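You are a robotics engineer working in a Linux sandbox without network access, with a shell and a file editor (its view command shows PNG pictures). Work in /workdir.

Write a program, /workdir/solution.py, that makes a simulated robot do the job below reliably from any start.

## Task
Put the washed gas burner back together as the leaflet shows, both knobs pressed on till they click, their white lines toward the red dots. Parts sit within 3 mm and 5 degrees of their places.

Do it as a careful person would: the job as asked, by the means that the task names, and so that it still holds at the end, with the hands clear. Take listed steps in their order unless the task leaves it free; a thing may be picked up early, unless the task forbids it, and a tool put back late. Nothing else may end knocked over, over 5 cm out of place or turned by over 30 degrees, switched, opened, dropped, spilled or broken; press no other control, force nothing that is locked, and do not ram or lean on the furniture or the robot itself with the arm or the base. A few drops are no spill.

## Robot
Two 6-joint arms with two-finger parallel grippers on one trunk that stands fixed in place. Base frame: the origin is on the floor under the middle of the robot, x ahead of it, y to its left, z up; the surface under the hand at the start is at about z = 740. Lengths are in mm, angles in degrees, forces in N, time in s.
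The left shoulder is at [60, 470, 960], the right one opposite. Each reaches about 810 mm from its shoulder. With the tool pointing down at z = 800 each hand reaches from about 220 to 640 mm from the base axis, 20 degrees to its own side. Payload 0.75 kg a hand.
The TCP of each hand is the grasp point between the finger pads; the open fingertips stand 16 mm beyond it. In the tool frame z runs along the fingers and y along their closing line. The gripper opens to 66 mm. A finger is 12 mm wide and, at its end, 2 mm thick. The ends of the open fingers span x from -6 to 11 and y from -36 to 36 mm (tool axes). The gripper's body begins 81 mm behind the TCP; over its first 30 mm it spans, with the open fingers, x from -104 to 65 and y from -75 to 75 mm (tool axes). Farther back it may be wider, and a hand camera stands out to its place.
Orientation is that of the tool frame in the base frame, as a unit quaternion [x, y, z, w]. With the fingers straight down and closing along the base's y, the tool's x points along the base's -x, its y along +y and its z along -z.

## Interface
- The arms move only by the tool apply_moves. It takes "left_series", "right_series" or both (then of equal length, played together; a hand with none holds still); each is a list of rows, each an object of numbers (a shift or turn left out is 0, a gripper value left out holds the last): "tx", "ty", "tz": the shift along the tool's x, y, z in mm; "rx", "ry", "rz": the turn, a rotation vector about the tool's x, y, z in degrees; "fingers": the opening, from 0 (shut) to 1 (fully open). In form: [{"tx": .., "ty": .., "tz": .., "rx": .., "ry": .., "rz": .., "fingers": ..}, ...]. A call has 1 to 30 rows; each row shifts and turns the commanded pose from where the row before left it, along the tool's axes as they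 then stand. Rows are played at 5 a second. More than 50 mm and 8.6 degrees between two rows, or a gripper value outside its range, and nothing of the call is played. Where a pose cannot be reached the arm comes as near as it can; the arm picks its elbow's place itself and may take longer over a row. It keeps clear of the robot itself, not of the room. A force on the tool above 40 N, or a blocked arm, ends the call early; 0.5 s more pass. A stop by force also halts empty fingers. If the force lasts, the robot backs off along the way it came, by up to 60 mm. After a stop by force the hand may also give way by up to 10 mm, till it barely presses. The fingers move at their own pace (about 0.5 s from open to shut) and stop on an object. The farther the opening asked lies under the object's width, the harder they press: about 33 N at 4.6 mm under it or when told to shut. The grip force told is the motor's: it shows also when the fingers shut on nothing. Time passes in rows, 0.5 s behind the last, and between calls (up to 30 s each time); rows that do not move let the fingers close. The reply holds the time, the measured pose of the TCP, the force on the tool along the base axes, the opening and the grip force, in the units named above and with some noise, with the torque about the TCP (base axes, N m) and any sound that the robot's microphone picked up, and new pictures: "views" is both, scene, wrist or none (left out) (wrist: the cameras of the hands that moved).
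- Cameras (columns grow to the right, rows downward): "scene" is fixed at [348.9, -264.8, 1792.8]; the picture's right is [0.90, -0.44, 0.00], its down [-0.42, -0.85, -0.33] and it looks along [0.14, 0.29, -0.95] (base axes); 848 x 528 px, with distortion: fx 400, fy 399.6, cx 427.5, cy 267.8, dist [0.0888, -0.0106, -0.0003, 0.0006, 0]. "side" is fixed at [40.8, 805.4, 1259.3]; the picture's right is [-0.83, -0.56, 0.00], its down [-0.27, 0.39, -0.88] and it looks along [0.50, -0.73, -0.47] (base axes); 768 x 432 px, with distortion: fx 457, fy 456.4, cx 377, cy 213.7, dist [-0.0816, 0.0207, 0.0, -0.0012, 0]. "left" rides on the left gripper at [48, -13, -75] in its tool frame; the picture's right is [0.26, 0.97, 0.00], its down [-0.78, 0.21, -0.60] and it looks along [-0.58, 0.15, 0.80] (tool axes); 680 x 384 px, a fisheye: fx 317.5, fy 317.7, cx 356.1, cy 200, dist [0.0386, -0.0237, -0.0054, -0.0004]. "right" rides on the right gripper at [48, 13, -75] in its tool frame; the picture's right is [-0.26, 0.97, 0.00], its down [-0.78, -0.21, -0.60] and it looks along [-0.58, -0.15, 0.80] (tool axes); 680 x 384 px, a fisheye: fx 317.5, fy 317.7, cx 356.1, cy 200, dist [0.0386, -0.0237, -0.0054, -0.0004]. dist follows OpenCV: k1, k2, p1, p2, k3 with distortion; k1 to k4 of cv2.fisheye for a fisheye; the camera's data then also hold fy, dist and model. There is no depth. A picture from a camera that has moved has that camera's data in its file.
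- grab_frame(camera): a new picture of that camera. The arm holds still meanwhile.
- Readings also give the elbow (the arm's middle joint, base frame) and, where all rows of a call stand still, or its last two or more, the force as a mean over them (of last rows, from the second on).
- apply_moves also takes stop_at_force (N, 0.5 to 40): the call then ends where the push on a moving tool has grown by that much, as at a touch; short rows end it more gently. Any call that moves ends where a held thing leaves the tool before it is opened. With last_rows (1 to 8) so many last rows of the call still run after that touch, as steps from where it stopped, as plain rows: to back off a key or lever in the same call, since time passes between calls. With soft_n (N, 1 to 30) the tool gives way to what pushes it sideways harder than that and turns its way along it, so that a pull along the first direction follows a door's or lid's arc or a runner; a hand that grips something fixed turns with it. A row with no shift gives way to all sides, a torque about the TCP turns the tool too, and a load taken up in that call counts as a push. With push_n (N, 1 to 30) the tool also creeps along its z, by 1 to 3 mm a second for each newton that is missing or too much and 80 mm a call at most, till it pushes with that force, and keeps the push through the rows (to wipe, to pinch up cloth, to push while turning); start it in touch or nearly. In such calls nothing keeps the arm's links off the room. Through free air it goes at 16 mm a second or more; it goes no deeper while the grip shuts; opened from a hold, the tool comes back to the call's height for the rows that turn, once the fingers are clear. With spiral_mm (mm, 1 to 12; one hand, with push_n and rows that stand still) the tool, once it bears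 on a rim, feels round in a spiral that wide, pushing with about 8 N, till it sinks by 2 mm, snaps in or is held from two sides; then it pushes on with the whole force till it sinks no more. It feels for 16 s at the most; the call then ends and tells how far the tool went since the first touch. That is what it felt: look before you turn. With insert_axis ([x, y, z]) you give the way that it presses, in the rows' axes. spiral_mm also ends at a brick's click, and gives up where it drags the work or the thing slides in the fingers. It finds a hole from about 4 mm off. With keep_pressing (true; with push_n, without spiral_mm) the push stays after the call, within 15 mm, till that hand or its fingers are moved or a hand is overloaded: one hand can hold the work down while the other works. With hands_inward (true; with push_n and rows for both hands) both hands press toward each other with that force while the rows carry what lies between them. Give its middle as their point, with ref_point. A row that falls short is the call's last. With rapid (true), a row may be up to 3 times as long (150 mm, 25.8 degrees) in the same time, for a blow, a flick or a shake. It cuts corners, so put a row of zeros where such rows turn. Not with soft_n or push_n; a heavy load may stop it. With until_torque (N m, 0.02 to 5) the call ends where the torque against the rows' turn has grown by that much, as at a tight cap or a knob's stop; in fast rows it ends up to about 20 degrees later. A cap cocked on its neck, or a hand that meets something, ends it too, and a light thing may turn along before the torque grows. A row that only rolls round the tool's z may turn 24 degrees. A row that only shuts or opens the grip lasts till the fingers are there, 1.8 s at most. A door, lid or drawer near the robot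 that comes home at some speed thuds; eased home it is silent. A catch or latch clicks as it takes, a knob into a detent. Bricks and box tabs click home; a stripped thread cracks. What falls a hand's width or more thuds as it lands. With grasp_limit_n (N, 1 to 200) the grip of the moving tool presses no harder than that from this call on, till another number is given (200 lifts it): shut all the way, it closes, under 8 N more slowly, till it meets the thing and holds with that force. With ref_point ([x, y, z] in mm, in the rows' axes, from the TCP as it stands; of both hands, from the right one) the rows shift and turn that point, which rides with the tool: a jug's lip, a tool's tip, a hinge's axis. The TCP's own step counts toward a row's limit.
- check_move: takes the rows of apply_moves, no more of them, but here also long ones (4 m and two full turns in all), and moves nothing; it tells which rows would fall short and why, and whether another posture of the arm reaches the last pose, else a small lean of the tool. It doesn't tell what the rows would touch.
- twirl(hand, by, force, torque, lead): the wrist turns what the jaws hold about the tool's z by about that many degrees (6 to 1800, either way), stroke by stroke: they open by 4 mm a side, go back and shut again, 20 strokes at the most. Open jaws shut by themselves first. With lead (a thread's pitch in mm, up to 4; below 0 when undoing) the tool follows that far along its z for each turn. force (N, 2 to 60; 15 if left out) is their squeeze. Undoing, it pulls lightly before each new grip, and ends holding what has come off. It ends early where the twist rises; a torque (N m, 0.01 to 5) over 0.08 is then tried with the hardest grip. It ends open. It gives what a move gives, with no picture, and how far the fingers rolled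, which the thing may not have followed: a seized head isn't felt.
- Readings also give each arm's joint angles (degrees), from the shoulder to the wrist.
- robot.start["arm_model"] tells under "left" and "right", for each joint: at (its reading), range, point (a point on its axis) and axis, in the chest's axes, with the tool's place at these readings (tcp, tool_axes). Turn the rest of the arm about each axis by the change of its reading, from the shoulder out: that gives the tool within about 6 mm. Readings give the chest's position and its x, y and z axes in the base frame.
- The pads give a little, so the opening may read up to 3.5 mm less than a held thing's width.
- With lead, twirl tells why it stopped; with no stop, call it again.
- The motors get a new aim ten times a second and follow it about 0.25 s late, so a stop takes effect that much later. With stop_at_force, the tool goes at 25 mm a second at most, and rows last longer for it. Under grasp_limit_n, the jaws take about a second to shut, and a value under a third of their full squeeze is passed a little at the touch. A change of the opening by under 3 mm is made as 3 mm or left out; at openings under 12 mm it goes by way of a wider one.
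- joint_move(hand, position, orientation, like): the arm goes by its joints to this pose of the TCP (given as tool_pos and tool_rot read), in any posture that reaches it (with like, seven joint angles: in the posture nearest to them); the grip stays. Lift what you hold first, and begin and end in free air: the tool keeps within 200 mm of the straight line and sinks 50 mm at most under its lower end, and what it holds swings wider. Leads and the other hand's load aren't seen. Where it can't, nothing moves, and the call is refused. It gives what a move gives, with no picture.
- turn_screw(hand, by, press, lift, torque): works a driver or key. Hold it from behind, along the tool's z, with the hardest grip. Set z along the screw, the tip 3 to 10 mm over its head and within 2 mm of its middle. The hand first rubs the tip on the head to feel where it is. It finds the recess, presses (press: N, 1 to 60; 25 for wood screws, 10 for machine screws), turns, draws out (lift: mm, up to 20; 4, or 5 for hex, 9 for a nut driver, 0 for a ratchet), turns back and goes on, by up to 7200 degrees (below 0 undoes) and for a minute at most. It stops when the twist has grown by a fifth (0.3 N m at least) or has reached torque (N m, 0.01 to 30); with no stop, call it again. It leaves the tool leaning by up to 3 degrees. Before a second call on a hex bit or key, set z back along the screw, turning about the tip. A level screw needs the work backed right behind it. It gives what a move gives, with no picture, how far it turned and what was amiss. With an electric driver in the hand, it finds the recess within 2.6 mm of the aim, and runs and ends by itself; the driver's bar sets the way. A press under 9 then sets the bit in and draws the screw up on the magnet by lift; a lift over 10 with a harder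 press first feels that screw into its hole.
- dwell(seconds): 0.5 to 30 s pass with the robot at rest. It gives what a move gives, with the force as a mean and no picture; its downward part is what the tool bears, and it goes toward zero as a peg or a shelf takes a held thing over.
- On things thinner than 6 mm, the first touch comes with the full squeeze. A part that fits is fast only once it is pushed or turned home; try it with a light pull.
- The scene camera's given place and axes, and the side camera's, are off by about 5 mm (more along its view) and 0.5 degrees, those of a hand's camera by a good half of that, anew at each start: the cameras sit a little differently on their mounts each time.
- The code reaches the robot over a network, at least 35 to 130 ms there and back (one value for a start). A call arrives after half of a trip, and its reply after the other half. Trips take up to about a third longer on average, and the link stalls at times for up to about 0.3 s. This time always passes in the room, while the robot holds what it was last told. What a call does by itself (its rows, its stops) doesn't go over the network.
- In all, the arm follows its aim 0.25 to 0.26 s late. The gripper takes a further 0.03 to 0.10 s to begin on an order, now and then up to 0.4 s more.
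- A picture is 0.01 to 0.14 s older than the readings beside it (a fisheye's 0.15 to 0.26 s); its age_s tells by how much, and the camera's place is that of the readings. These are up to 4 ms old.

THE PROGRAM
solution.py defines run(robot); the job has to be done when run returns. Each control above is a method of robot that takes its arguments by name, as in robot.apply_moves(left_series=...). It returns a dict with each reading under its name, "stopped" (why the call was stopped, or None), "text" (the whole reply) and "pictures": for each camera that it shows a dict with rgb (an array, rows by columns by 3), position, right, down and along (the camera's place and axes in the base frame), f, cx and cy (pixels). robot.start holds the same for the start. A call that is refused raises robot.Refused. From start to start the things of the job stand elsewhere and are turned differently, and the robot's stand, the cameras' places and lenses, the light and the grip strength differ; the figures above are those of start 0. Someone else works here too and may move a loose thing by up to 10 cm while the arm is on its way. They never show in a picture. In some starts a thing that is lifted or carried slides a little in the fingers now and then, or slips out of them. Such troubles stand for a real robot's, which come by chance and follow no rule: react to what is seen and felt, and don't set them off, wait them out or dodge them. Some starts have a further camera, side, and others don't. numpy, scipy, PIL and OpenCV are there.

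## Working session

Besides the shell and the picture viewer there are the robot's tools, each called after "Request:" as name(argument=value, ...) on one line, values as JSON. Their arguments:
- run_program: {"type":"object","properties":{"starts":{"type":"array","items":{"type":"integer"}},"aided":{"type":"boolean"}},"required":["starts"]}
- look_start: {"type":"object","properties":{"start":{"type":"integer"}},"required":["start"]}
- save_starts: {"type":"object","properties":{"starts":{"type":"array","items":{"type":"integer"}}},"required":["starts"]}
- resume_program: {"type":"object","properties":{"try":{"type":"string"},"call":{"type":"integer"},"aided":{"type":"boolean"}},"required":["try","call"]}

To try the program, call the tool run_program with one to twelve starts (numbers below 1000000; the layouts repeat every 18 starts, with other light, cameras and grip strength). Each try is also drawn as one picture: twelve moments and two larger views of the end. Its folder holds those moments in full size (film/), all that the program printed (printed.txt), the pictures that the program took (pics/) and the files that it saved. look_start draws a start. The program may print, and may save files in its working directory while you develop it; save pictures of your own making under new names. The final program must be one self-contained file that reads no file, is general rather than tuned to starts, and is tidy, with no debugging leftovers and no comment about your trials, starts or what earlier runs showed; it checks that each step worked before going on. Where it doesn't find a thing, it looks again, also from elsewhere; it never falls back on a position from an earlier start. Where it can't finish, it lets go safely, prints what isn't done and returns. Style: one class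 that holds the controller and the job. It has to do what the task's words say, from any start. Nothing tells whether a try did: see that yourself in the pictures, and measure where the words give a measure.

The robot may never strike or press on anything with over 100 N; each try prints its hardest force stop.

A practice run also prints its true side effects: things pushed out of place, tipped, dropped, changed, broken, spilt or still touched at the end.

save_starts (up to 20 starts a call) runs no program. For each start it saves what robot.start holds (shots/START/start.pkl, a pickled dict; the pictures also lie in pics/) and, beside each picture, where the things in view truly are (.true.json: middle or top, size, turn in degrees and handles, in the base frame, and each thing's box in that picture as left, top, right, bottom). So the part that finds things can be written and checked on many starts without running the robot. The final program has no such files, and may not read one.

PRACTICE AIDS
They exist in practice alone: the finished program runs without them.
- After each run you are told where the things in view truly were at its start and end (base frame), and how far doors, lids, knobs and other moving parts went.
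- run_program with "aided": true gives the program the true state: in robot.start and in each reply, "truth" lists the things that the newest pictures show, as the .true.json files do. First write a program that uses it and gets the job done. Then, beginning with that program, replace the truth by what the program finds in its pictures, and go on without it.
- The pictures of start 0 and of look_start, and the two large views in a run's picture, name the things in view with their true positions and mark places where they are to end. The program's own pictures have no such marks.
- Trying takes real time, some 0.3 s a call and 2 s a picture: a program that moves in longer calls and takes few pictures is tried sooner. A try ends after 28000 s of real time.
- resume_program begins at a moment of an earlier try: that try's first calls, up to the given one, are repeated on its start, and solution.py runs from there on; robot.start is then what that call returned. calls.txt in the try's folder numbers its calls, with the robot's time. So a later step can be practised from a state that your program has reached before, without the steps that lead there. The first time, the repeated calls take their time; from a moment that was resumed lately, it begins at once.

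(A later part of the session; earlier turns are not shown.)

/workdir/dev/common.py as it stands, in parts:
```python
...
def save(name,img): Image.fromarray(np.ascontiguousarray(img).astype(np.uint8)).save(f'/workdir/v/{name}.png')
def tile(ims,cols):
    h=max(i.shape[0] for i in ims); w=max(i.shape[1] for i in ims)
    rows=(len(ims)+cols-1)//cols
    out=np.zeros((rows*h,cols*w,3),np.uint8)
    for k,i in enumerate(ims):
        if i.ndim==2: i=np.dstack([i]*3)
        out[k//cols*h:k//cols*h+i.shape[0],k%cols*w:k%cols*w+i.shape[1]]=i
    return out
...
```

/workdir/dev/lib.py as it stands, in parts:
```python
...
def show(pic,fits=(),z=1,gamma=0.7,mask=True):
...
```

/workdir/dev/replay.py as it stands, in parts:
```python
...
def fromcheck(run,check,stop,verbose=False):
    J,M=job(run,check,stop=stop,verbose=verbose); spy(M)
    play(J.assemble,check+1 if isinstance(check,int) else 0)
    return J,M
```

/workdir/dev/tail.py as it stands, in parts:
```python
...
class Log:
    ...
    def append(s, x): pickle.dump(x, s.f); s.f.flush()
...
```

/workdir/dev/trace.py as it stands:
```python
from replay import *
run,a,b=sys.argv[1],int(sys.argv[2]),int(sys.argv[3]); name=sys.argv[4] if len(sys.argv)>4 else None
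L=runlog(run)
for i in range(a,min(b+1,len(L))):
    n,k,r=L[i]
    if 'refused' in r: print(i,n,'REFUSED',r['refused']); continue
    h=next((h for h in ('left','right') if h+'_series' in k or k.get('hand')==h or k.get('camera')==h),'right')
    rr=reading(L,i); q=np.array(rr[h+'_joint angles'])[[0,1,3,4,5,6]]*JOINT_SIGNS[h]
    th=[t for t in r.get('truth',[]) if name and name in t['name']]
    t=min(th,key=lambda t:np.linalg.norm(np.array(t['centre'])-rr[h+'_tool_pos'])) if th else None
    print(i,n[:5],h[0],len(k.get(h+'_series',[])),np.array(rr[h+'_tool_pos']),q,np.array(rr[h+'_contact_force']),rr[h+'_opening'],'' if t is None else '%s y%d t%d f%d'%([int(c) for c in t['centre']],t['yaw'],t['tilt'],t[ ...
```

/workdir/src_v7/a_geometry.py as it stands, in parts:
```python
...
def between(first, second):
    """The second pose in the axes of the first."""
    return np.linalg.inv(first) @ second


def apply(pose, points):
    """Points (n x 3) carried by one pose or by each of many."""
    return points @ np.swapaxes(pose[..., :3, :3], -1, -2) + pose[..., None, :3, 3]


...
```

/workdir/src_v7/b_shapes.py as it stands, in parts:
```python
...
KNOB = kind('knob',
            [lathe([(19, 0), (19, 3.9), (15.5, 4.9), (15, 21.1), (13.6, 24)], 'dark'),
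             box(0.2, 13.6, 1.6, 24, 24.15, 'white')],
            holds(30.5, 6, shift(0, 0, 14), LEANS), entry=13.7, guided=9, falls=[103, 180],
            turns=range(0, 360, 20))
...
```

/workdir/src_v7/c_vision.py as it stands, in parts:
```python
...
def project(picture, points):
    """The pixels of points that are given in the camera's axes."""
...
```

View /workdir/runs/019_start2/film.png

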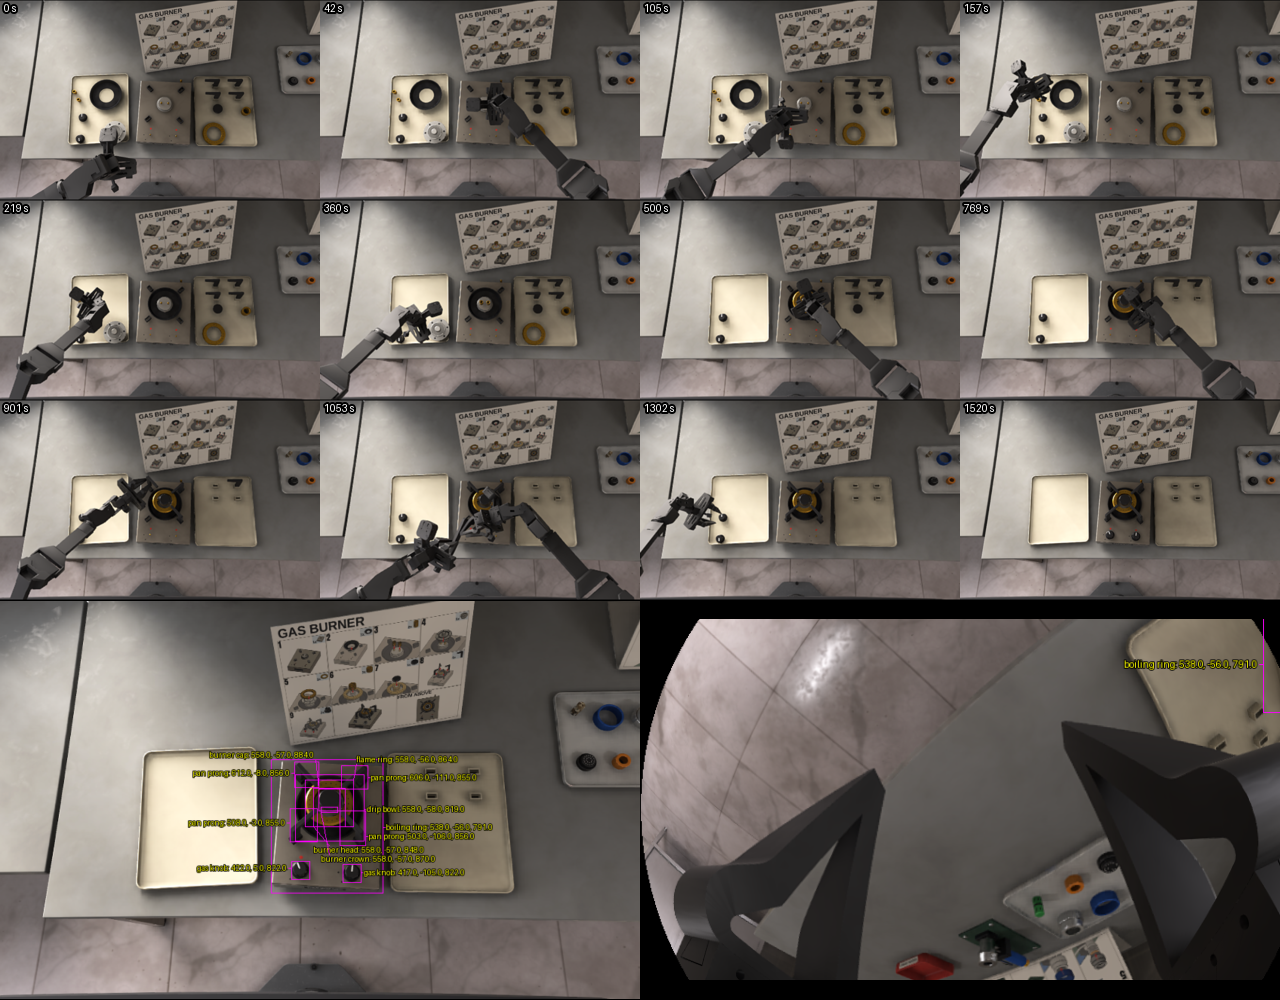

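```bash
cd /workdir; ls dev; cat dev/lib.py | tail -40; cd dev; python trace.py 019_start2 1016 1024 knob;  python trace.py 019_start2 1036 1046 knob; python trace.py 019_start2 1060 1071 knob
```

```text
_x.py
base.pkl
base2.pkl
basepar.pkl
build.py
cmd17_0.pkl
cmd17_5.pkl
common.py
errmodel.py
errmodel2.py
fitbase.py
fitparts.py
fric.py
harvest.pkl
harvest.py
lib.py
lib_v5.py
lib_v6.py
moved.py
n
replay.py
resume.py
stiff.py
t1.py
t2.py
t_cal.py
t_fr.py
t_fr2.py
t_h.py
t_held.py
t_ik.py
t_ik2.py
t_ik3.py
t_l.py
t_lag.py
t_lag2.py
t_lag3.py
t_plan.py
t_scan.py
tail.py
trace.py
vis.py
x
x1.py
x2.py
x3.py
x4.py
xlib.py
import sys,pickle,glob,time,json,os
import numpy as np,cv2
from PIL import Image
np.set_printoptions(precision=2,suppress=True,linewidth=190)
say=lambda *a: None
exec(''.join(open(f).read() for f in sorted(glob.glob('/workdir/src/[a-d]_*.py'))))
from common import load,truth,save,tile,runlog,pics
def reading(L,i):
    while 'left_tool_pos' not in L[i][2]: i-=1
    return L[i][2]
def toolpose(r,h):
    T=shift(r[h+'_tool_pos']); T[:3,:3]=Rotation.from_quat(r[h+'_tool_rot']).as_matrix(); return T
def show(pic,fits=(),z=1,gamma=0.7,mask=True):
    im=(255*np.clip(pic.rgb/255.,0,1)**gamma).astype(np.uint8)
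    if mask: im[cv2.Canny(pic.free*255,50,100)>0]=(0,128,255)
    im=cv2.resize(im,None,fx=z,fy=z,interpolation=cv2.INTER_CUBIC)
    for f in fits:
        if f.count:
            for u,g in zip(f.uv,f.good):
                x,y=np.round((u+0.5)*z-0.5).astype(int); cv2.circle(im,(int(x),int(y)),0 if z<3 else 1,(0,255,0) if g else (255,0,255),-1)
    return im
def overlay(im,pic,shape,pose,z=1,col=(0,255,0)):
    S=outline(pic,shape,pose,2); uv=project(pic,apply(between(pic.pose,pose),S.points))
    for u in uv:
        x,y=np.round((u+0.5)*z-0.5).astype(int); cv2.circle(im,(int(x),int(y)),0,col,-1)
NAMES={'drip bowl':BOWL,'mixer tube':TUBE,'burner head':HEAD,'flame ring':RING,'burner crown':CROWN,'burner cap':CAP,'pan prong':PRONG,'gas knob':KNOB}
def true_things(TH):
    out=[];B=None
    for t in TH:
        n=t['name']
        if n=='boiling ring': B=shift(*t['centre'][:2],PLATE)@turn('z',t['yaw']+90)@shift(19,0,0)
        elif n in NAMES:
            k=NAMES[n]; T=shift(*t['centre'][:2],t['foot_top_z'][0])@turn('z',t['yaw']+(90 if k is KNOB else 0))
            if k is PRONG: T=shift(*t['centre'][:2],744)@turn('z',t['yaw'])@shift(23,0,0)
            out.append((k,T))
    return B,out
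1016 apply l 30 [576.5 345.7 884.5] [-18.2  29.3  84.5  16.4  50.6 135.3] [ 0.8 -0.5  2.2] 66.0 [606, 345, 756] y-82 t0 f744
1017 apply l 1 [576.  345.7 883.6] [-18.2  29.4  84.7  16.4  50.5 135.2] [ 1.2 -0.8  3.2] 66.0 [606, 345, 756] y-82 t0 f744
1018 grab_ l 0 [576.  345.7 883.6] [-18.2  29.4  84.7  16.4  50.5 135.2] [ 1.2 -0.8  3.2] 66.0 [606, 345, 756] y-82 t0 f744
1019 apply l 30 [603.8 348.7 829.7] [-10.6  42.9  69.3  -6.4  58.8  41.3] [ 2.6 -1.2  2.6] 42.9 [606, 345, 756] y-82 t0 f744
1020 apply l 3 [604.1 348.4 822.7] [-10.6  43.5  69.6  -6.5  57.9  41.4] [ 0.9 -0.2  4. ] 42.9 [606, 345, 756] y-82 t0 f744
1021 grab_ l 0 [604.1 348.4 822.7] [-10.6  43.5  69.6  -6.5  57.9  41.4] [ 0.9 -0.2  4. ] 42.9 [606, 345, 756] y-82 t0 f744
1022 apply l 5 [607.8 345.9 815.4] [-10.9  44.5  69.2  -6.3  56.6  41.4] [-4.7  1.6  2.4] 42.9 [606, 345, 756] y-82 t0 f744
1023 apply l 1 [608.5 346.  813. ] [-10.9  44.6  69.5  -6.3  55.9  41.5] [2.2 0.4 3.8] 42.9 [606, 345, 756] y-82 t0 f744
1024 apply l 1 [605.3 346.9 807.2] [-10.9  44.6  70.7  -6.3  54.9  41.7] [ 3.4 -0.5  1.5] 42.9 [606, 345, 756] y-82 t0 f744
1036 apply l 1 [605.5 344.2 771. ] [-11.2  48.7  70.5  -6.5  51.5  41.9] [-9.9  2.1  3.2] 42.9 [606, 345, 756] y-82 t0 f744
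1037 apply l 1 [606.3 344.1 768.2] [-11.2  49.1  70.3  -6.5  51.2  41.9] [-9.6  2.7  2.9] 42.9 [606, 345, 756] y-82 t0 f744
1038 apply l 1 [606.4 344.1 766.2] [-11.2  49.3  70.2  -6.5  51.1  41.9] [-8.9  1.9  4.3] 42.9 [606, 345, 756] y-82 t0 f744
1039 apply l 3 [609.1 342.9 768.9] [-11.2  49.4  69.5  -6.6  51.4  41.9] [-11.    1.9   4.2] 28.8 [609, 344, 757] y-82 t2 f744
1040 apply l 5 [612.1 341.7 823.5] [-11.2  43.7  69.3  -6.4  55.6  41.4] [ 1.8 -0.6 -5.9] 28.8 [612, 343, 812] y-82 t3 f798
1041 grab_ l 0 [612.1 341.7 823.5] [-11.2  43.7  69.3  -6.4  55.6  41.4] [ 1.8 -0.6 -5.9] 28.8 [612, 343, 812] y-82 t3 f798
1042 apply l 30 [424.9  -0.6 895. ] [-54.2  44.7  53.6   6.2  68.8 -20.2] [ 1.3 -2.1  3.1] 28.8 [423, -2, 884] y-69 t3 f870
1043 apply l 3 [424.5   0.  887.4] [-54.2  44.8  54.8   6.3  67.5 -20.2] [ 0.3 -1.8  2.8] 28.8 [422, -1, 876] y-69 t3 f862
1044 grab_ l 0 [424.5   0.  887.4] [-54.2  44.8  54.8   6.3  67.5 -20.2] [ 0.3 -1.8  2.8] 28.8 [422, -1, 876] y-69 t3 f862
1045 apply l 4 [428.    4.5 883.8] [-53.7  44.8  55.4   6.4  67.1 -20.3] [ 1.9 -1.6  3. ] 28.8 [426, 3, 872] y-69 t3 f859
1046 apply l 1 [426.6   6.3 877.2] [-53.7  44.8  56.7   6.4  66.2 -20.3] [ 2.  -3.1  2.3] 28.8 [424, 5, 866] y-69 t3 f852
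1060 apply l 1 [424.    6.5 838.4] [-53.8  46.6  61.    6.7  59.8 -21.3] [ 1.1 -0.5  2.7] 28.8 [422, 5, 827] y-68 t3 f813
1061 apply l 1 [424.    6.6 836.4] [-53.8  46.6  61.4   6.8  59.2 -21.5] [ 0.7 -2.1  3.4] 28.8 [422, 5, 825] y-68 t3 f811
1062 apply l 1 [424.1   6.6 835.2] [-53.8  46.7  61.4   6.8  59.1 -21.5] [-2.8  3.2  8. ] 28.8 [422, 5, 824] y-68 t3 f810
1063 apply l 1 [424.3   6.5 835. ] [-53.8  46.7  61.4   6.8  58.9 -21.6] [-1.2  2.5 11.2] 28.8 [422, 5, 824] y-68 t3 f810
1064 apply l 1 [424.5   6.4 834.7] [-53.8  46.7  61.5   6.9  58.8 -21.7] [-2.7  3.4 13.2] 28.8 [422, 5, 823] y-68 t2 f810
1065 apply l 1 [424.8   6.2 834.3] [-53.8  46.7  61.6   6.9  58.6 -21.7] [-4.8  6.6 16.2] 28.8 [422, 5, 823] y-68 t2 f810
1066 apply l 1 [424.7   6.5 833.4] [-53.8  46.8  61.6   7.   58.5 -21.9] [-5.1  7.8 18.9] 28.8 [422, 5, 822] y-68 t0 f810
1067 grab_ l 0 [424.7   6.5 833.4] [-53.8  46.8  61.6   7.   58.5 -21.9] [-5.1  7.8 18.9] 28.8 [422, 5, 822] y-68 t0 f810
1068 apply l 2 [424.2   6.5 833.6] [-53.9  46.8  61.5   7.2  58.8 -22.1] [  2.9  -5.  -12.4] 28.6 [422, 5, 822] y-68 t0 f810
1069 apply l 2 [426.5   5.3 838.2] [-53.9  46.6  61.2   7.7  58.8 -22.1] [ 2.9 -3.6 -4.6] 42.7 [422, 5, 822] y-68 t0 f810
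1070 apply l 5 [422.1   6.9 883.5] [-54.4  42.   61.    8.1  62.6 -22.3] [ 5.7 -7.6 -4. ] 42.7 [422, 5, 822] y-68 t0 f810
1071 grab_ l 0 [422.1   6.9 883.5] [-54.4  42.   61.    8.1  62.6 -22.3] [ 5.7 -7.6 -4. ] 42.7 [422, 5, 822] y-68 t0 f810
```

```bash
cd /workdir; dev/x <<'E'
J,M=fromcheck('019_start2',10,1074)
F=[f for f in FITS if f[2] is KNOB.shape]
ims=[]
for n in (921,928,931,948,952,1018,1021,1041,1044,1067,1071,1015):
    G=[f for f in F if f[0]==n]
    if not G: continue
    f=max(G,key=lambda f:f[4].quality*f[4].count**.25)
    pic=f[1]; uv=project(pic,apply(between(pic.pose,f[4].pose),np.array([[0,0,14.]])))[0].astype(int)
    im=show(pic,[f[4]],3,0.7)
    x,y=np.clip(uv[0]-55,0,570),np.clip(uv[1]-55,0,274)
    im=im[y*3:(y+110)*3,x*3:(x+110)*3].copy(); cv2.putText(im,str(n),(4,14),0,0.5,(255,255,0),1); ims.append(im)
save('f',tile(ims,4))
E
```

```text
(no output)
```

View /workdir/v/f.png

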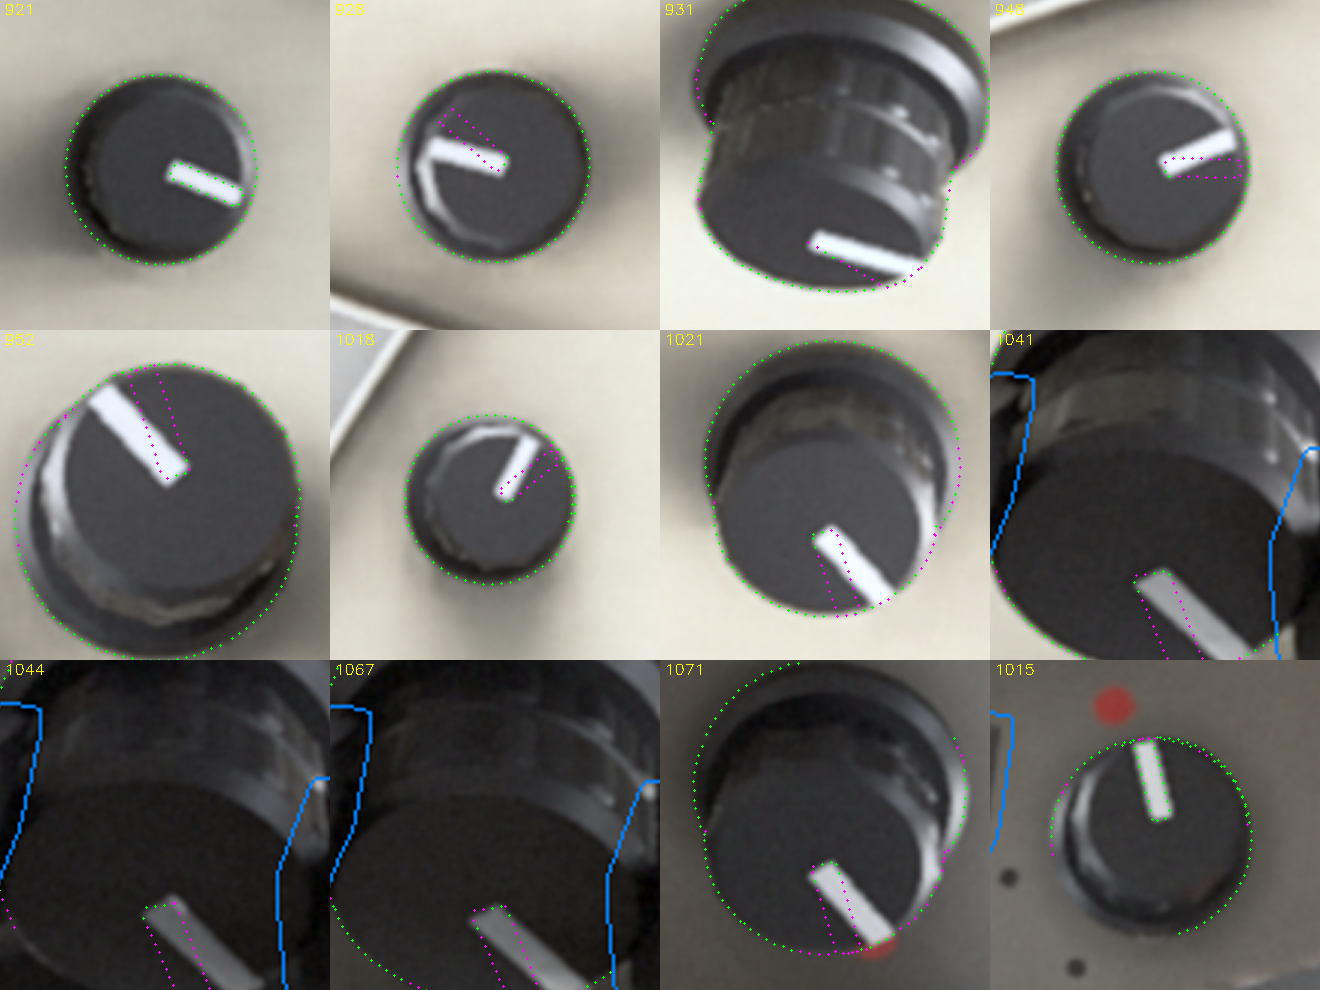

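```bash
cd /workdir; for s in 0 12 3; do echo == $s; dev/n 019_start$s | awk '/checkpoint 3/{f=1} /checkpoint 4|nowhere/{f=0} f' | grep -v 'creep\|measure\|tray\| base ' | head -48; done
```

```text
== 0
 218 363 checkpoint 3
 224 381 MOVE flame ring _pick right 6.16 510 42.00 q [ 41.7 40.4 64.39 -9.4 89.09 -32.5 ]
 241 404 closed 18.40 17.70
 243 406 held 0.94 0.94 204 [-0.06 -1.35 0.01 0.06 -0.26 -1.41] opening 18.40
 243 406 MOVE flame ring _put right 5.27 510 42.00 q [ 48.39 50.23 72.09 -22.61 89.37 150. ]
 246 417 held 0.89 0.89 241 [-0.21 -0.15 0.1 -0.18 0.01 -0.49] opening 18.40
 257 427 inserted 0 [0. 0.] [ 0.38 -3.47 4.1 -0.84 0.24 0.76] False
 259 428 held 0.90 0.90 230 [ 0.23 0.73 0.64 0.98 -0.48 0.17] opening 18.40
 269 437 inserted 1 [0.25 0.25] [ 0.38 -3.9 3.47 -0.98 0.35 0.42] False
 270 437 held 0.91 0.91 204 [-0.09 -0.11 0.63 1.74 -1.13 -0.65] opening 18.00
 270 437 sits 5.43 [ 0.21 -4.12 4.53] 1.01 0.43
 272 439 held 0.83 0.83 232 [ 0.08 -0.05 0.01 0.01 -0.05 -0.17] opening 18.00
 282 448 inserted 2 [0.5 0.75] [ 1.07 -2.73 3.87 -1.04 0.28 0.15] False
 284 449 held 0.82 0.82 228 [ 0.04 0.12 0.08 0.32 -0.13 -0.1 ] opening 18.40
 290 455 inserted 3 [ 1. -0.5] [-2.8 -2.85 15.21 -0.58 0.24 -0.34] False
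 292 456 held 0.88 0.88 241 [ 0.05 0.03 -0.03 -0.01 -0.02 -0.28] opening 18.40
 304 467 inserted 4 [ 1. -0.5] [-2.15 -1.7 0.58 -1.14 -0.33 -0.43] False
 305 467 held 0.38 0.90 200 [ 0.28 0.34 2.19 0.54 -3.53 -0.35] opening 18.00
 305 467 sits 6.45 [-2. -1.39 2.98] 3.90 -0.40
 307 469 held 0.84 0.84 229 [ 0.08 -0.11 -0.14 -0.1 -0.04 -0.36] opening 18.00
 323 482 inserted 5 [ 0.75 -0.75] [-1.13 -2.7 1.28 -1.89 0.95 0.6 ] False
 324 482 held 0.88 0.88 183 [ 0.08 0.45 0.85 0.05 -1.03 0.19] opening 18.00
 324 482 sits 3.99 [-1.04 -2.32 2.33] 1.86 0.62
 326 484 held 0.90 0.90 211 [ 0.1 -0.31 0.3 -0.04 -0.77 -0.39] opening 18.00
 326 484 MOVE flame ring _put right 4.73 510 42.00 q [46.02 53.96 48.09 -9.4 31.1 11.4 ]
 327 488 SETBACK the flame ring slipped out of the hand
== 12
 226 348 checkpoint 3
 232 366 MOVE flame ring _pick left 4.67 462 28.00 q [ 32.96 -15.2 115.64 0.04 79.36 2.8 ]
 248 398 closed 18.20 17.70
 250 400 held 0.95 0.95 270 [-0.26 -0.76 0.35 -0.3 -0.22 -0.64] opening 18.20
 250 400 MOVE flame ring _put left 2.83 462 28.00 q [-60.9 61.37 44.99 -15.9 52.3 39.4 ]
 252 407 held 0.93 0.93 271 [-0. 0.01 -0.08 0.12 -0.03 -0.3 ] opening 18.20
 262 416 inserted 0 [0. 0.] [-1.63 -1.39 3.16 -0.71 0.27 -1.05] False
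 263 416 held 0.90 0.90 214 [ 0.01 0.2 0.47 0.32 -0.47 -0.12] opening 18.20
 263 416 sits 4.02 [-1.62 -1.13 3.63] 0.44 -1.05
 265 417 held 0.94 0.94 268 [ 0.14 -0.03 0.51 0.79 -0.93 -0.35] opening 18.20
 275 426 inserted 1 [0.5 0.5] [-0.05 -2.09 4.35 -0.9 0.48 -0.09] False
 277 427 held 0.94 0.94 266 [ 0.01 -0.04 0.01 0.08 -0.04 -0.32] opening 18.20
 286 435 inserted 2 [ 1. -0.75] [-1.99 -2.02 3.17 -0.24 -0.02 -0.62] False
 287 435 held 0.90 0.90 215 [ 0.03 0.25 0.61 1.01 -0.69 -0.14] opening 18.20
 287 435 sits 4.70 [-1.96 -1.77 3.77] 1.04 -0.62
 289 437 held 0.90 0.90 257 [ 0.06 -0.14 -0.1 0.08 -0.08 -0.35] opening 18.20
 301 448 inserted 3 [-1. 0.75] [-2.15 0.26 0.34 -1.17 0.09 -0.84] False
 302 448 held 0.75 0.93 207 [ 0.29 -0.23 2.05 0.57 -3.21 -1.49] opening 18.00
 302 448 sits 5.13 [-1.98 0.15 2.3 ] 3.18 -0.82
 304 449 held 0.91 0.91 255 [ 0.05 -0.12 -0.12 -0.05 -0.01 -0.71] opening 18.20
 314 458 inserted 4 [-0.75 1. ] [ 0.4 -0.45 4.87 -0.99 0.23 -0.12] False
 316 460 held 0.93 0.93 261 [-0.03 0. -0.05 0.03 0.06 -0.88] opening 18.20
 325 468 inserted 5 [1.5 0. ] [ 0.18 -2.52 4.89 -0.35 -0.22 0.25] False
 327 469 held 0.93 0.93 262 [ 0.03 -0.03 -0.07 -0.02 0.07 -1. ] opening 18.20
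 337 478 inserted 6 [-1.5 0. ] [-1.35 0.21 3.1 -0.5 -0.25 -0.39] False
 338 478 held 0.91 0.91 209 [-0.04 0.13 0.17 -0. -0.01 -0.57] opening 18.00
 338 478 sits 3.77 [-1.38 0.34 3.26] 0.57 -0.39
 340 480 held 0.95 0.95 260 [ 0.01 -0.09 0. -0.05 -0.18 -0.86] opening 18.00
 350 488 inserted 7 [1. 1.25] [ 1.66 -2.39 4.62 -0.44 0.18 -0.07] False
 352 489 held 0.92 0.92 255 [ 0.01 -0.03 -0.11 0.07 0.04 -0.77] opening 18.20
 361 497 inserted 8 [ 0.5 -0.5] [-1.49 -0.9 3.17 -0.23 -0.15 -0.13] False
 362 497 held 0.89 0.89 211 [-0.03 0.25 0.18 0.15 0.04 -0.19] opening 18.00
 362 497 sits 3.47 [-1.52 -0.65 3.34] 0.14 -0.13
 366 501 placed flame ring 0.89 0.89 207 [-0.65 0.5 -0.1 -0.17 -0.03 -0.61]
 366 501 sits 0.05 [-0.65 0.5 -0.1 ] 0.17 -0.53
== 3
 255 410 checkpoint 3
 260 427 MOVE flame ring _pick right 4.28 32 35.00 q [37.11 31.17 80.5 -2.99 91.01 -0.2 ]
 274 444 closed 18.20 17.70
 276 446 held 0.95 0.95 268 [-0.33 -1.14 0.59 -0.34 0.24 -0.98] opening 18.20
 276 446 MOVE flame ring _put right 3.77 32 35.00 q [ 54.29 29.19 112.83 -39. 62.72 -39.3 ]
 280 461 held 0.87 0.87 270 [ 0.23 -0.65 -0.13 -1.02 0.16 -0.9 ] opening 18.20
 288 468 inserted 0 [0. 0.] [-1.82 -1.99 4.08 0.13 -0.06 -0.36] False
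 290 470 held 0.85 0.85 272 [ 0.02 0.15 0.39 0.3 -0.27 -0.4 ] opening 18.20
 298 477 inserted 1 [-0.25 0.25] [ 0.02 -0.26 4.92 -0.04 0.28 -0.17] False
 300 478 held 0.86 0.86 272 [ 0.01 0.04 0.17 -0.16 0.37 -0.18] opening 18.20
 309 486 inserted 2 [0. 0.5] [-0.44 -1.12 5.28 -0.23 0.23 -0.75] False
 311 487 held 0.89 0.89 271 [ 0. -0.02 -0.03 0.11 -0.1 -0.25] opening 18.20
 319 494 inserted 3 [-0.75 1. ] [-0.1 -2.68 5.13 0.26 -0.25 -0.31] False
 321 495 held 0.88 0.88 272 [-0.08 0.16 0.08 0.41 -0.06 -0.52] opening 18.20
 331 504 inserted 4 [1.25 0.75] [-1.29 -3.18 3.61 -0.87 -0.21 -0.68] False
 333 505 held 0.83 0.83 272 [ 0.02 0.2 0.53 0.96 -0.87 -0.3 ] opening 18.20
 342 513 inserted 5 [0.25 1.5 ] [-0.07 -1.37 4.79 -0.09 0.38 0.05] False
 344 514 held 0.85 0.85 271 [ 0.02 -0.12 -0.11 -0.14 -0.07 -0.46] opening 18.20
 355 524 inserted 6 [-0.25 -1.25] [-1.64 -0.71 4.04 -1.06 -0.12 -0.87] False
 357 525 held 0.84 0.84 271 [ 0.03 0.03 0.01 -0.13 -0.26 -0.44] opening 18.20
 367 534 inserted 7 [-0.5 -1.25] [-0.56 -0.24 4.54 -0.88 -0.2 -0.52] False
 369 535 held 0.89 0.89 272 [ 0.05 -0.09 -0.02 -0.2 0.1 -0.47] opening 18.20
 378 543 inserted 8 [-1.25 1.25] [ 0.19 -1.48 4.85 -0.12 0.25 -0.07] False
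 380 544 held 0.87 0.87 270 [ 0.07 -0.04 -0.01 0.15 0.1 -0.42] opening 18.20
 391 553 inserted 9 [1.5 0.25] [-1.18 -1.48 4.05 -0.59 0.21 -0.11] False
 392 555 SETBACK the flame ring does not go in
 392 555 MOVE flame ring _put right 8.05 32 35.00 q [ 37.41 48.6 52.43 23.7 54.83 133. ]
 394 557 held 0.89 0.89 271 [-0.02 0.02 0.16 0.07 -0.32 -0.51] opening 18.20
 403 565 inserted 0 [0. 0.] [ 0.25 -1.1 4.94 -0.43 0.12 -0.33] False
 405 566 held 0.88 0.88 273 [ 0.05 -0.09 -0.04 -0.27 0.05 -0.43] opening 18.20
 414 574 inserted 1 [0.5 0. ] [-1.29 -1.03 3.72 -0. 0.13 -0.87] False
 416 575 held 0.88 0.88 274 [ 0.12 -0.01 0.01 -0. -0.02 -0.39] opening 18.20
 426 584 inserted 2 [0.5 0.25] [-1.65 -1.59 3.39 -0.59 -0.4 -0.77] False
 427 584 held 0.86 0.86 235 [-0.05 0.12 0.21 0.65 -0.95 -0.36] opening 18.20
 427 584 sits 5.01 [-1.59 -1.68 3.77] 1.39 -0.76
 429 585 held 0.85 0.85 274 [-0.01 0.02 0.29 0.03 0.02 -0.7 ] opening 18.20
 438 593 inserted 3 [0.25 0.75] [ 0.16 -1.7 4.67 -0.33 0.03 -0.56] False
 440 595 held 0.88 0.88 276 [-0.02 0.01 -0.01 0.13 0.07 -0.64] opening 18.20
 451 604 inserted 4 [-0.25 -1. ] [-0.91 -0.53 3.91 -1.04 0. -0.74] False
 453 605 held 0.88 0.88 277 [ 0.04 -0.01 -0.15 -0.37 -0.13 -0.7 ] opening 18.20
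 463 614 inserted 5 [-0.75 -1. ] [-1.41 -0.51 3.73 -0.21 -0.12 -0.86] False
 465 615 held 0.87 0.87 278 [ 0.06 -0.13 0.04 0.01 -0.2 -0.62] opening 18.20
 474 622 inserted 6 [-0.75 1.25] [ 0.47 -0.78 4.26 -0.58 0.37 0.05] False
 476 624 held 0.89 0.89 277 [ 0.05 -0.07 -0.13 -0.16 0. -0.63] opening 18.20
 487 633 inserted 7 [-1.25 -1.25] [-0.25 0.37 4.12 -0.69 -0.03 -0.56] False
 489 634 held 0.88 0.88 276 [ 0.07 0.01 0.02 -0.28 0.13 -0.48] opening 18.20
 498 642 inserted 8 [-0.25 1.75] [-0.82 -2.14 4.04 -0.07 0. -0.69] False
 500 644 held 0.85 0.85 276 [-0.04 0.08 0.23 0.53 0.09 -0.51] opening 18.20
```

```bash
cd /workdir; for s in 2 7 9 13; do echo == $s; dev/n 019_start$s | awk '/checkpoint 3/{f=1} /checkpoint 4|nowhere/{f=0} f' | grep -v 'creep\|measure\|tray\| base ' | head -48; done; cd dev; python trace.py 019_start3 270 305 'flame'
```

```text
== 2
 227 407 checkpoint 3
 232 424 MOVE flame ring _pick right 3.86 499 35.00 q [30.51 37.15 70.78 -4.8 91.26 -7.1 ]
 244 441 closed 16.90 17.70
 246 443 held 0.94 0.94 246 [ 0.83 0.79 -0.22 0.19 -0.15 -0.32] opening 16.90
 246 443 MOVE flame ring _put right 2.98 499 35.00 q [ 11.9 38.5 92.46 40.01 59.48 -116.7 ]
 248 449 held 0.98 0.98 229 [-0.03 -0.01 -0.07 -0.11 0. -0.08] opening 16.90
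 259 459 inserted 0 [0. 0.] [ 0.23 1.18 2.14 1.05 -0.03 0.17] False
 260 459 held 0.93 0.93 179 [ 0.14 -0.15 0.13 0.05 0.01 0.49] opening 16.90
 260 459 sits 3.22 [0.32 1.01 2.24] 1.10 0.17
 264 463 placed flame ring 0.95 0.95 161 [ 0.37 0.1 0.02 0.04 -0.24 -0.66]
 264 463 sits 0.23 [0.37 0.1 0.02] 0.24 -0.04
== 7
 203 330 checkpoint 3
 209 351 MOVE flame ring _pick right 7.36 540 48.00 q [ 55.7 38.3 69.21 -20.5 75.91 -78.2 ]
 226 375 closed 18.60 17.70
 228 376 held 0.96 0.96 290 [ 1.39 -0.82 -0.48 -0.45 -1.72 -1.09] opening 18.40
 228 376 MOVE flame ring _put right 5.44 540 48.00 q [ 57.1 34.45 110.17 -83.81 39.01 127.3 ]
 230 382 held 0.88 0.88 271 [ 0.11 0.4 -0.35 2.28 -0.08 0.12] opening 18.00
 238 390 inserted 0 [0. 0.] [ 2.45 -0.08 1.43 -0.54 -0.2 0.26] False
 239 390 held 0.93 0.93 231 [-0.23 0.02 0.16 0.12 0.2 0.39] opening 18.00
 239 390 sits 2.06 [ 2.32 -0.19 1.67] 0.44 0.25
 243 395 placed flame ring 0.86 0.86 171 [ 1.03 -0.28 0.15 -0.12 -0.1 0.07]
 243 395 sits 0.29 [ 1.03 -0.27 0.15] 0.16 0.65
== 9
 222 380 checkpoint 3
 227 397 MOVE flame ring _pick right 3.15 425 10.00 q [32.99 19.47 99.85 -2.71 80.58 -3.6 ]
 240 412 closed 18.00 17.70
 242 414 held 0.86 0.86 265 [ 0.36 0.98 0.02 0.91 0.74 -1.5 ] opening 18.00
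 242 414 MOVE flame ring _put right 2.87 425 10.00 q [ 21.43 17.53 124.03 13.81 32.91 -62.8 ]
 244 419 held 0.81 0.81 247 [ 0.2 0.03 0.15 -0.54 -0.39 -0.45] opening 18.00
 253 427 inserted 0 [0. 0.] [ 0.83 1.04 1.31 -0.52 0.08 0.14] False
 254 427 held 0.84 0.84 189 [-0.13 -0.12 -0.11 -0.43 -0.15 -0.09] opening 18.00
 254 427 sits 2.11 [0.68 1.06 1.28] 0.93 0.16
 258 431 placed flame ring 0.74 0.74 183 [-0.14 -0.15 0.5 -0.22 -1.08 -0.31]
 258 431 sits 1.48 [-0.14 -0.15 0.5 ] 1.10 -0.25
== 13
 212 348 checkpoint 3
 217 364 MOVE flame ring _pick right 4.12 139 10.00 q [35.21 25.42 90.82 -1.8 83.1 -3.1 ]
 230 382 closed 17.10 17.70
 232 384 held 0.96 0.96 277 [ 0.89 -0.21 0.19 0.06 0.14 0.89] opening 17.10
 232 384 MOVE flame ring _put right 3.79 139 10.00 q [ 35.67 26.79 106.75 -12.31 49.83 119.5 ]
 235 394 held 0.91 0.91 251 [ 0.05 -0.19 -0.34 -1.03 -0.11 0.32] opening 16.70
 243 401 inserted 0 [0. 0.] [ 0.41 -0.97 0.28 1.24 0.1 -0.1 ] False
 244 401 held 0.88 0.88 223 [ 0.06 -0.26 0.29 -0.77 0.48 0.66] opening 16.70
 244 401 sits 1.37 [ 0.27 -1.32 0.69] 0.76 -0.10
 248 405 placed flame ring 0.84 0.84 229 [ 0.65 -0.89 0.55 0.3 0.09 0.86]
 248 405 sits 0.82 [ 0.65 -0.89 0.55] 0.31 0.94
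270 apply r 1 [ 343.6 -260.7  772. ] [ 54.8  33.7 111.8 -40.2  59.8 -35.7] [0.1 1.6 2.3] 28.1 [375, -248, 750] y-144 t0 f744
271 apply r 1 [ 344.4 -262.5  768.6] [ 54.6  34.2 111.8 -40.4  59.5 -35.5] [-0.4  0.9  3.6] 28.1 [375, -248, 750] y-144 t0 f744
272 apply r 1 [ 344.3 -263.   766.8] [ 54.5  34.3 112.  -40.6  59.1 -35.2] [0.4 1.2 2.4] 28.1 [375, -248, 750] y-144 t0 f744
273 apply r 1 [ 345.3 -264.   766.6] [ 54.3  34.4 112.  -40.7  59.  -35.2] [0.  0.8 2.4] 28.1 [375, -248, 750] y-144 t0 f744
274 apply r 3 [ 345.6 -264.1  766.4] [ 54.3  34.4 112.  -40.9  59.  -35.4] [-0.6  1.   4.9] 18.2 [376, -248, 750] y-144 t0 f744
275 apply r 5 [ 343.6 -266.9  799.3] [ 54.3  29.2 112.8 -39.   62.7 -39.3] [ 3.9  6.6 -8.7] 18.2 [374, -250, 783] y-144 t1 f776
276 grab_ r 0 [ 343.6 -266.9  799.3] [ 54.3  29.2 112.8 -39.   62.7 -39.3] [ 3.9  6.6 -8.7] 18.2 [374, -250, 783] y-144 t1 f776
277 apply r 30 [ 395.8 -171.4  957.5] [ 48.1  22.3  80.3 -14.8  82.3   9.8] [-5.9 -6.2 -3.8] 18.2 [420, -199, 952] y138 t35 f907
278 apply r 30 [531.3 -27.9 929.7] [ 37.2  47.8  45.5  22.1  63.  136.9] [-0.4  0.6  1.6] 18.2 [494, -9, 926] y-10 t2 f918
279 apply r 8 [532.2 -27.5 888.5] [ 37.2  49.6  50.1  23.6  57.1 134.1] [0.5 1.  1.5] 18.2 [496, -8, 884] y-10 t2 f876
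280 grab_ r 0 [532.2 -27.5 888.5] [ 37.2  49.6  50.1  23.6  57.1 134.1] [0.5 1.  1.5] 18.2 [496, -8, 884] y-10 t2 f876
281 apply r 4 [530.6 -28.  887.5] [ 37.1  50.2  48.9  23.6  58.8 134.4] [-12.8  -9.4  -2. ] 18.2 [494, -9, 883] y-10 t1 f876
282 apply r 1 [530.2 -29.  883.3] [ 37.1  50.5  49.1  23.6  58.7 134.4] [-8.3 -5.9 -2.9] 18.2 [493, -10, 879] y-10 t1 f872
283 apply r 1 [529.5 -29.2 877.5] [ 37.1  51.   49.1  23.5  58.8 134.5] [-9.1 -7.1 -0.9] 18.2 [493, -10, 874] y-10 t1 f866
284 apply r 1 [530.5 -29.  876.4] [ 37.1  51.1  49.1  23.5  58.4 134.5] [-4.5 -2.9 -0.4] 18.2 [494, -10, 873] y-10 t1 f865
285 apply r 1 [531.2 -28.6 873.9] [ 37.1  51.4  49.1  23.5  58.1 134.5] [-4.3 -3.4  0.4] 18.2 [495, -10, 870] y-10 t1 f862
286 apply r 1 [531.4 -28.4 871.3] [ 37.1  51.6  49.1  23.5  57.9 134.5] [-6.6 -4.8  0.9] 18.2 [495, -9, 868] y-10 t1 f860
287 apply r 1 [532.2 -27.9 871. ] [ 37.1  51.7  49.2  23.6  57.5 134.3] [-0.4 -2.2  2.6] 18.2 [496, -9, 867] y-10 t1 f859
288 apply r 1 [532.8 -27.4 870.3] [ 37.1  51.7  49.5  24.   57.  134.2] [4.1 2.6 6.2] 18.2 [496, -8, 867] y-10 t2 f859
289 apply r 4 [531.3 -25.6 882.6] [ 37.2  51.5  47.4  23.5  59.5 135.3] [ 3.4  2.1 -7.1] 18.2 [494, -6, 880] y-10 t2 f871
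290 grab_ r 0 [531.3 -25.6 882.6] [ 37.2  51.5  47.4  23.5  59.5 135.3] [ 3.4  2.1 -7.1] 18.2 [494, -6, 880] y-10 t2 f871
291 apply r 4 [530.6 -28.2 883.9] [ 37.2  50.4  49.2  23.1  58.3 134.8] [14.6 12.5 -4.1] 18.2 [494, -9, 880] y-10 t1 f873
292 apply r 1 [530.3 -27.8 882. ] [ 37.3  50.3  49.6  23.1  57.9 134.9] [-0.4 -0.5 -0.4] 18.2 [494, -9, 878] y-10 t1 f871
293 apply r 1 [530.6 -27.3 881.2] [ 37.4  50.3  49.8  23.2  57.4 134.9] [1.5 0.1 0.9] 18.2 [494, -8, 878] y-10 t1 f870
294 apply r 1 [530.4 -26.8 878.7] [ 37.4  50.5  50.1  23.4  57.  134.6] [0.4 1.1 1.5] 18.2 [494, -8, 875] y-10 t1 f867
295 apply r 1 [528.6 -27.9 872.7] [ 37.4  50.4  51.3  23.6  56.1 134.1] [ 1.2 -0.2 -0.1] 18.2 [493, -9, 869] y-10 t1 f861
296 apply r 1 [529.2 -27.8 872.1] [ 37.4  50.5  51.3  23.6  56.  134.1] [-2.9 -2.4  0.4] 18.2 [493, -9, 868] y-10 t1 f860
297 apply r 1 [529.8 -27.5 871.6] [ 37.4  50.7  51.1  23.7  56.  134. ] [-10.7  -8.1   3.3] 18.2 [493, -9, 867] y-10 t1 f860
298 apply r 1 [530.2 -27.  871.4] [ 37.4  50.7  51.1  23.8  55.7 133.7] [-8.7 -7.5  6.3] 18.2 [494, -8, 867] y-10 t1 f860
299 apply r 4 [528.8 -27.6 885.4] [ 37.4  49.7  50.3  23.4  57.7 134.8] [ 3.3  2.  -7.8] 18.2 [492, -9, 882] y-10 t1 f874
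300 grab_ r 0 [528.8 -27.6 885.4] [ 37.4  49.7  50.3  23.4  57.7 134.8] [ 3.3  2.  -7.8] 18.2 [492, -9, 882] y-10 t1 f874
301 apply r 3 [531.8 -28.5 889.5] [ 37.   50.   49.   23.8  58.8 134.9] [-12.8  -8.7  -2.4] 18.2 [495, -9, 886] y-10 t2 f877
302 apply r 1 [532.3 -28.7 889.3] [ 37.   50.   49.1  23.7  58.5 134.8] [ 0.6 -0.5  1.6] 18.2 [496, -9, 886] y-10 t2 f877
303 apply r 1 [531.7 -29.8 884.3] [ 37.   50.   50.   23.7  57.8 134.8] [ 1.6 -0.5  0.5] 18.2 [495, -10, 881] y-10 t2 f873
304 apply r 1 [530.4 -27.5 881.2] [ 37.2  50.3  50.   23.7  57.4 134.8] [ 0.2 -2.6 -0.4] 18.2 [494, -8, 878] y-10 t1 f869
305 apply r 1 [530.8 -27.6 878.4] [ 37.3  50.4  50.3  23.7  56.9 134.8] [0.8 0.9 1. ] 18.2 [495, -8, 875] y-11 t1 f867
```

```bash
cd /workdir; for s in 0 2 5 7 9 12 3 13; do echo == $s; dev/n 019_start$s | awk '/MOVE/{k=$4" "$5} /inserted/{printf "%s%s z=%s ", ($4==0? "\n"$1" "k": ":""), "", $0; }' | sed -E 's/z= *[0-9]+ [0-9]+ inserted [0-9]+ \[[^]]*\] \[ *([-0-9.]+) +([-0-9.]+) +([-0-9.]+)[^]]*\] (False|True)/(\1,\2,\3)/g' | grep -v 'flame ring'; done
```

```text
== 0

79 drip bowl:  (0.39,-0.85,0.42) 
134 mixer tube:  (0.52,-0.6,-0.04) 
170 mixer tube:  (0.15,-0.01,0.42) 
213 burner head:  (-0.37,-0.88,-1.26) 
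== 2

82 drip bowl:  (1.18,-0.92,0.72) 
116 mixer tube:  (0.34,0.45,9.45)  (0.08,0.71,-0.3) 
163 mixer tube:  (0.17,0.29,0.73) 
222 burner head:  (-1.09,-1.2,-0.71) 
299 burner crown:  (-0.73,1.28,-0.3) 
331 burner cap:  (1.49,-0.55,0.34) 
387 pan prong:  (-0.77,1.09,2.44) 
449 pan prong:  (0.7,0.23,2.33)  (-2.06,0.39,20.44)  (-3.75,1.14,20.01)  (-3.4,-0.69,20.08)  (1.4,-0.4,18.36)  (-3.41,2.9,19.58)  (0.32,-1.28,19.17)  (-3.79,1.88,19.78)  (-2.43,-0.75,19.76)  (1.55,-0.07,1.88) 
631 pan prong:  (0.77,-1.65,2.83) 
768 pan prong:  (-0.11,-1.71,16.47)  (0.56,-2.49,16.64)  (1.13,-3.78,16.92)  (-0.33,-1.92,17.31)  (1.28,-1.69,17.5)  (-2.51,-1.27,3.69)  (-1.19,-0.16,-0.15) 
914 pan prong:  (-1.59,-0.41,0.65) 
1010 knob _put:  (1.23,-0.87,-2.14) 
1066 knob _put:  (1.67,0.1,-1.84) 
== 5

85 drip bowl:  (0.45,0.82,-0.09) 
119 mixer tube:  (-0.24,2.32,13.85)  (0.25,-0.56,0.65) 
163 mixer tube:  (0.08,0.2,11.75)  (0.52,0.22,10.93)  (1.87,0.21,12.27)  (-0.25,-0.59,0.38) 
242 burner head:  (-0.56,1.18,-1.29) 
== 7

77 drip bowl:  (0.28,-0.88,1.02) 
112 mixer tube:  (0.39,-0.33,0.73) 
143 mixer tube:  (0.15,0.77,10.64)  (-0.38,-0.24,0.) 
198 burner head:  (0.58,-0.11,-1.34) 
283 burner crown:  (0.65,-1.3,-0.41) 
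320 burner cap:  (-1.77,-1.48,-0.83) 
369 pan prong:  (0.3,1.73,-0.84) 
421 pan prong:  (-1.93,0.21,17.29)  (-0.5,0.22,-0.1) 
577 pan prong:  (0.25,-0.64,1.15) 
650 pan prong:  (-1.51,-0.18,15.96)  (0.05,0.83,16.93)  (-0.49,-1.14,-1.13) 
715 knob _put:  (1.29,-0.14,9.51)  (1.14,0.01,-2.37) 
772 knob _put:  (0.89,0.16,-1.12) 
== 9

88 drip bowl:  (1.11,-0.89,1.68) 
123 mixer tube:  (-0.64,0.02,10.13)  (-0.27,0.06,0.15) 
171 mixer tube:  (0.29,-0.33,0.59) 
217 burner head:  (-1.27,1.2,-0.99) 
289 burner crown:  (0.8,-0.05,-0.36) 
323 burner cap:  (0.37,1.22,0.03) 
384 pan prong:  (-0.42,0.54,-0.16) 
443 pan prong:  (-0.55,0.52,0.6) 
489 pan prong:  (4.58,0.06,17.23)  (2.81,-0.42,17.14)  (1.56,-0.34,17.07)  (4.75,0.41,17.49)  (4.87,0.86,17.15)  (4.11,1.,17.03)  (2.36,-2.41,17.74)  (3.45,1.13,16.83)  (5.8,-0.96,16.77)  (3.46,1.36,16.8) 
596 pan prong:  (2.8,-0.05,15.92)  (1.32,-0.14,-0.53) 
723 pan prong:  (-1.34,-1.42,17.51)  (1.82,-2.94,17.69)  (-0.7,-0.52,1.64) 
839 knob _put:  (0.49,-2.33,-0.32) 
881 knob _put:  (1.13,-0.08,-0.64) 
== 12

75 drip bowl:  (0.72,-0.69,1.13) 
107 mixer tube:  (0.49,-1.05,9.95)  (0.56,-1.03,10.09)  (-0.14,0.09,0.48) 
165 mixer tube:  (0.35,0.32,10.53)  (-0.71,0.29,0.64) 
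221 burner head:  (0.08,-0.37,-1.26) 
406 burner crown:  (0.41,-0.64,-0.94) 
441 burner cap:  (0.17,-1.04,5.86)  (-0.64,-1.74,6.14)  (0.56,-1.15,5.12)  (0.56,0.61,0.16) 
528 pan prong:  (0.15,1.76,-0.05) 
584 pan prong:  (-1.58,1.2,0.25) 
657 pan prong:  (-1.07,-1.08,1.86) 
766 pan prong:  (0.54,-1.55,0.01) 
809 knob _put:  (1.42,-0.09,-1.85) 
848 knob _put:  (0.66,-0.5,-1.47) 
== 3

92 drip bowl:  (0.05,-0.52,1.48)  (1.88,-0.6,2.12) 
141 mixer tube:  (0.51,-0.25,10.64)  (-0.01,-0.29,0.51) 
184 mixer tube:  (-0.1,0.07,10.61)  (-0.09,1.38,11.57) 
207 mixer tube:  (-0.17,0.69,0.5) 
250 burner head:  (-1.35,-0.26,-1.31) 
597 burner crown:  (-0.55,-1.11,-0.42) 
634 burner cap:  (-1.87,-1.16,-0.14) 
689 pan prong:  (0.37,1.02,0.45) 
749 pan prong:  (-1.79,0.38,1.07) 
878 pan prong:  (-1.71,-1.38,1.26) 
983 pan prong:  (0.23,-1.3,0.62) 
1046 knob _put:  (0.84,-0.67,0.29) 
1080 knob _put:  (0.34,-0.66,11.88)  (-0.26,-1.19,10.71)  (0.55,-1.64,3.39)  (1.04,-0.76,10.31)  (0.29,-0.47,-1.42) 
== 13

80 drip bowl:  (-0.09,-1.,0.57) 
113 mixer tube:  (1.06,1.05,11.05)  (0.43,1.03,0.59) 
163 mixer tube:  (0.23,-0.02,0.34) 
207 burner head:  (-1.23,0.7,-0.91) 
281 burner crown:  (1.07,0.89,-0.38) 
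314 burner cap:  (0.97,0.64,-0.03) 
368 pan prong:  (-0.06,0.72,0.74) 
```

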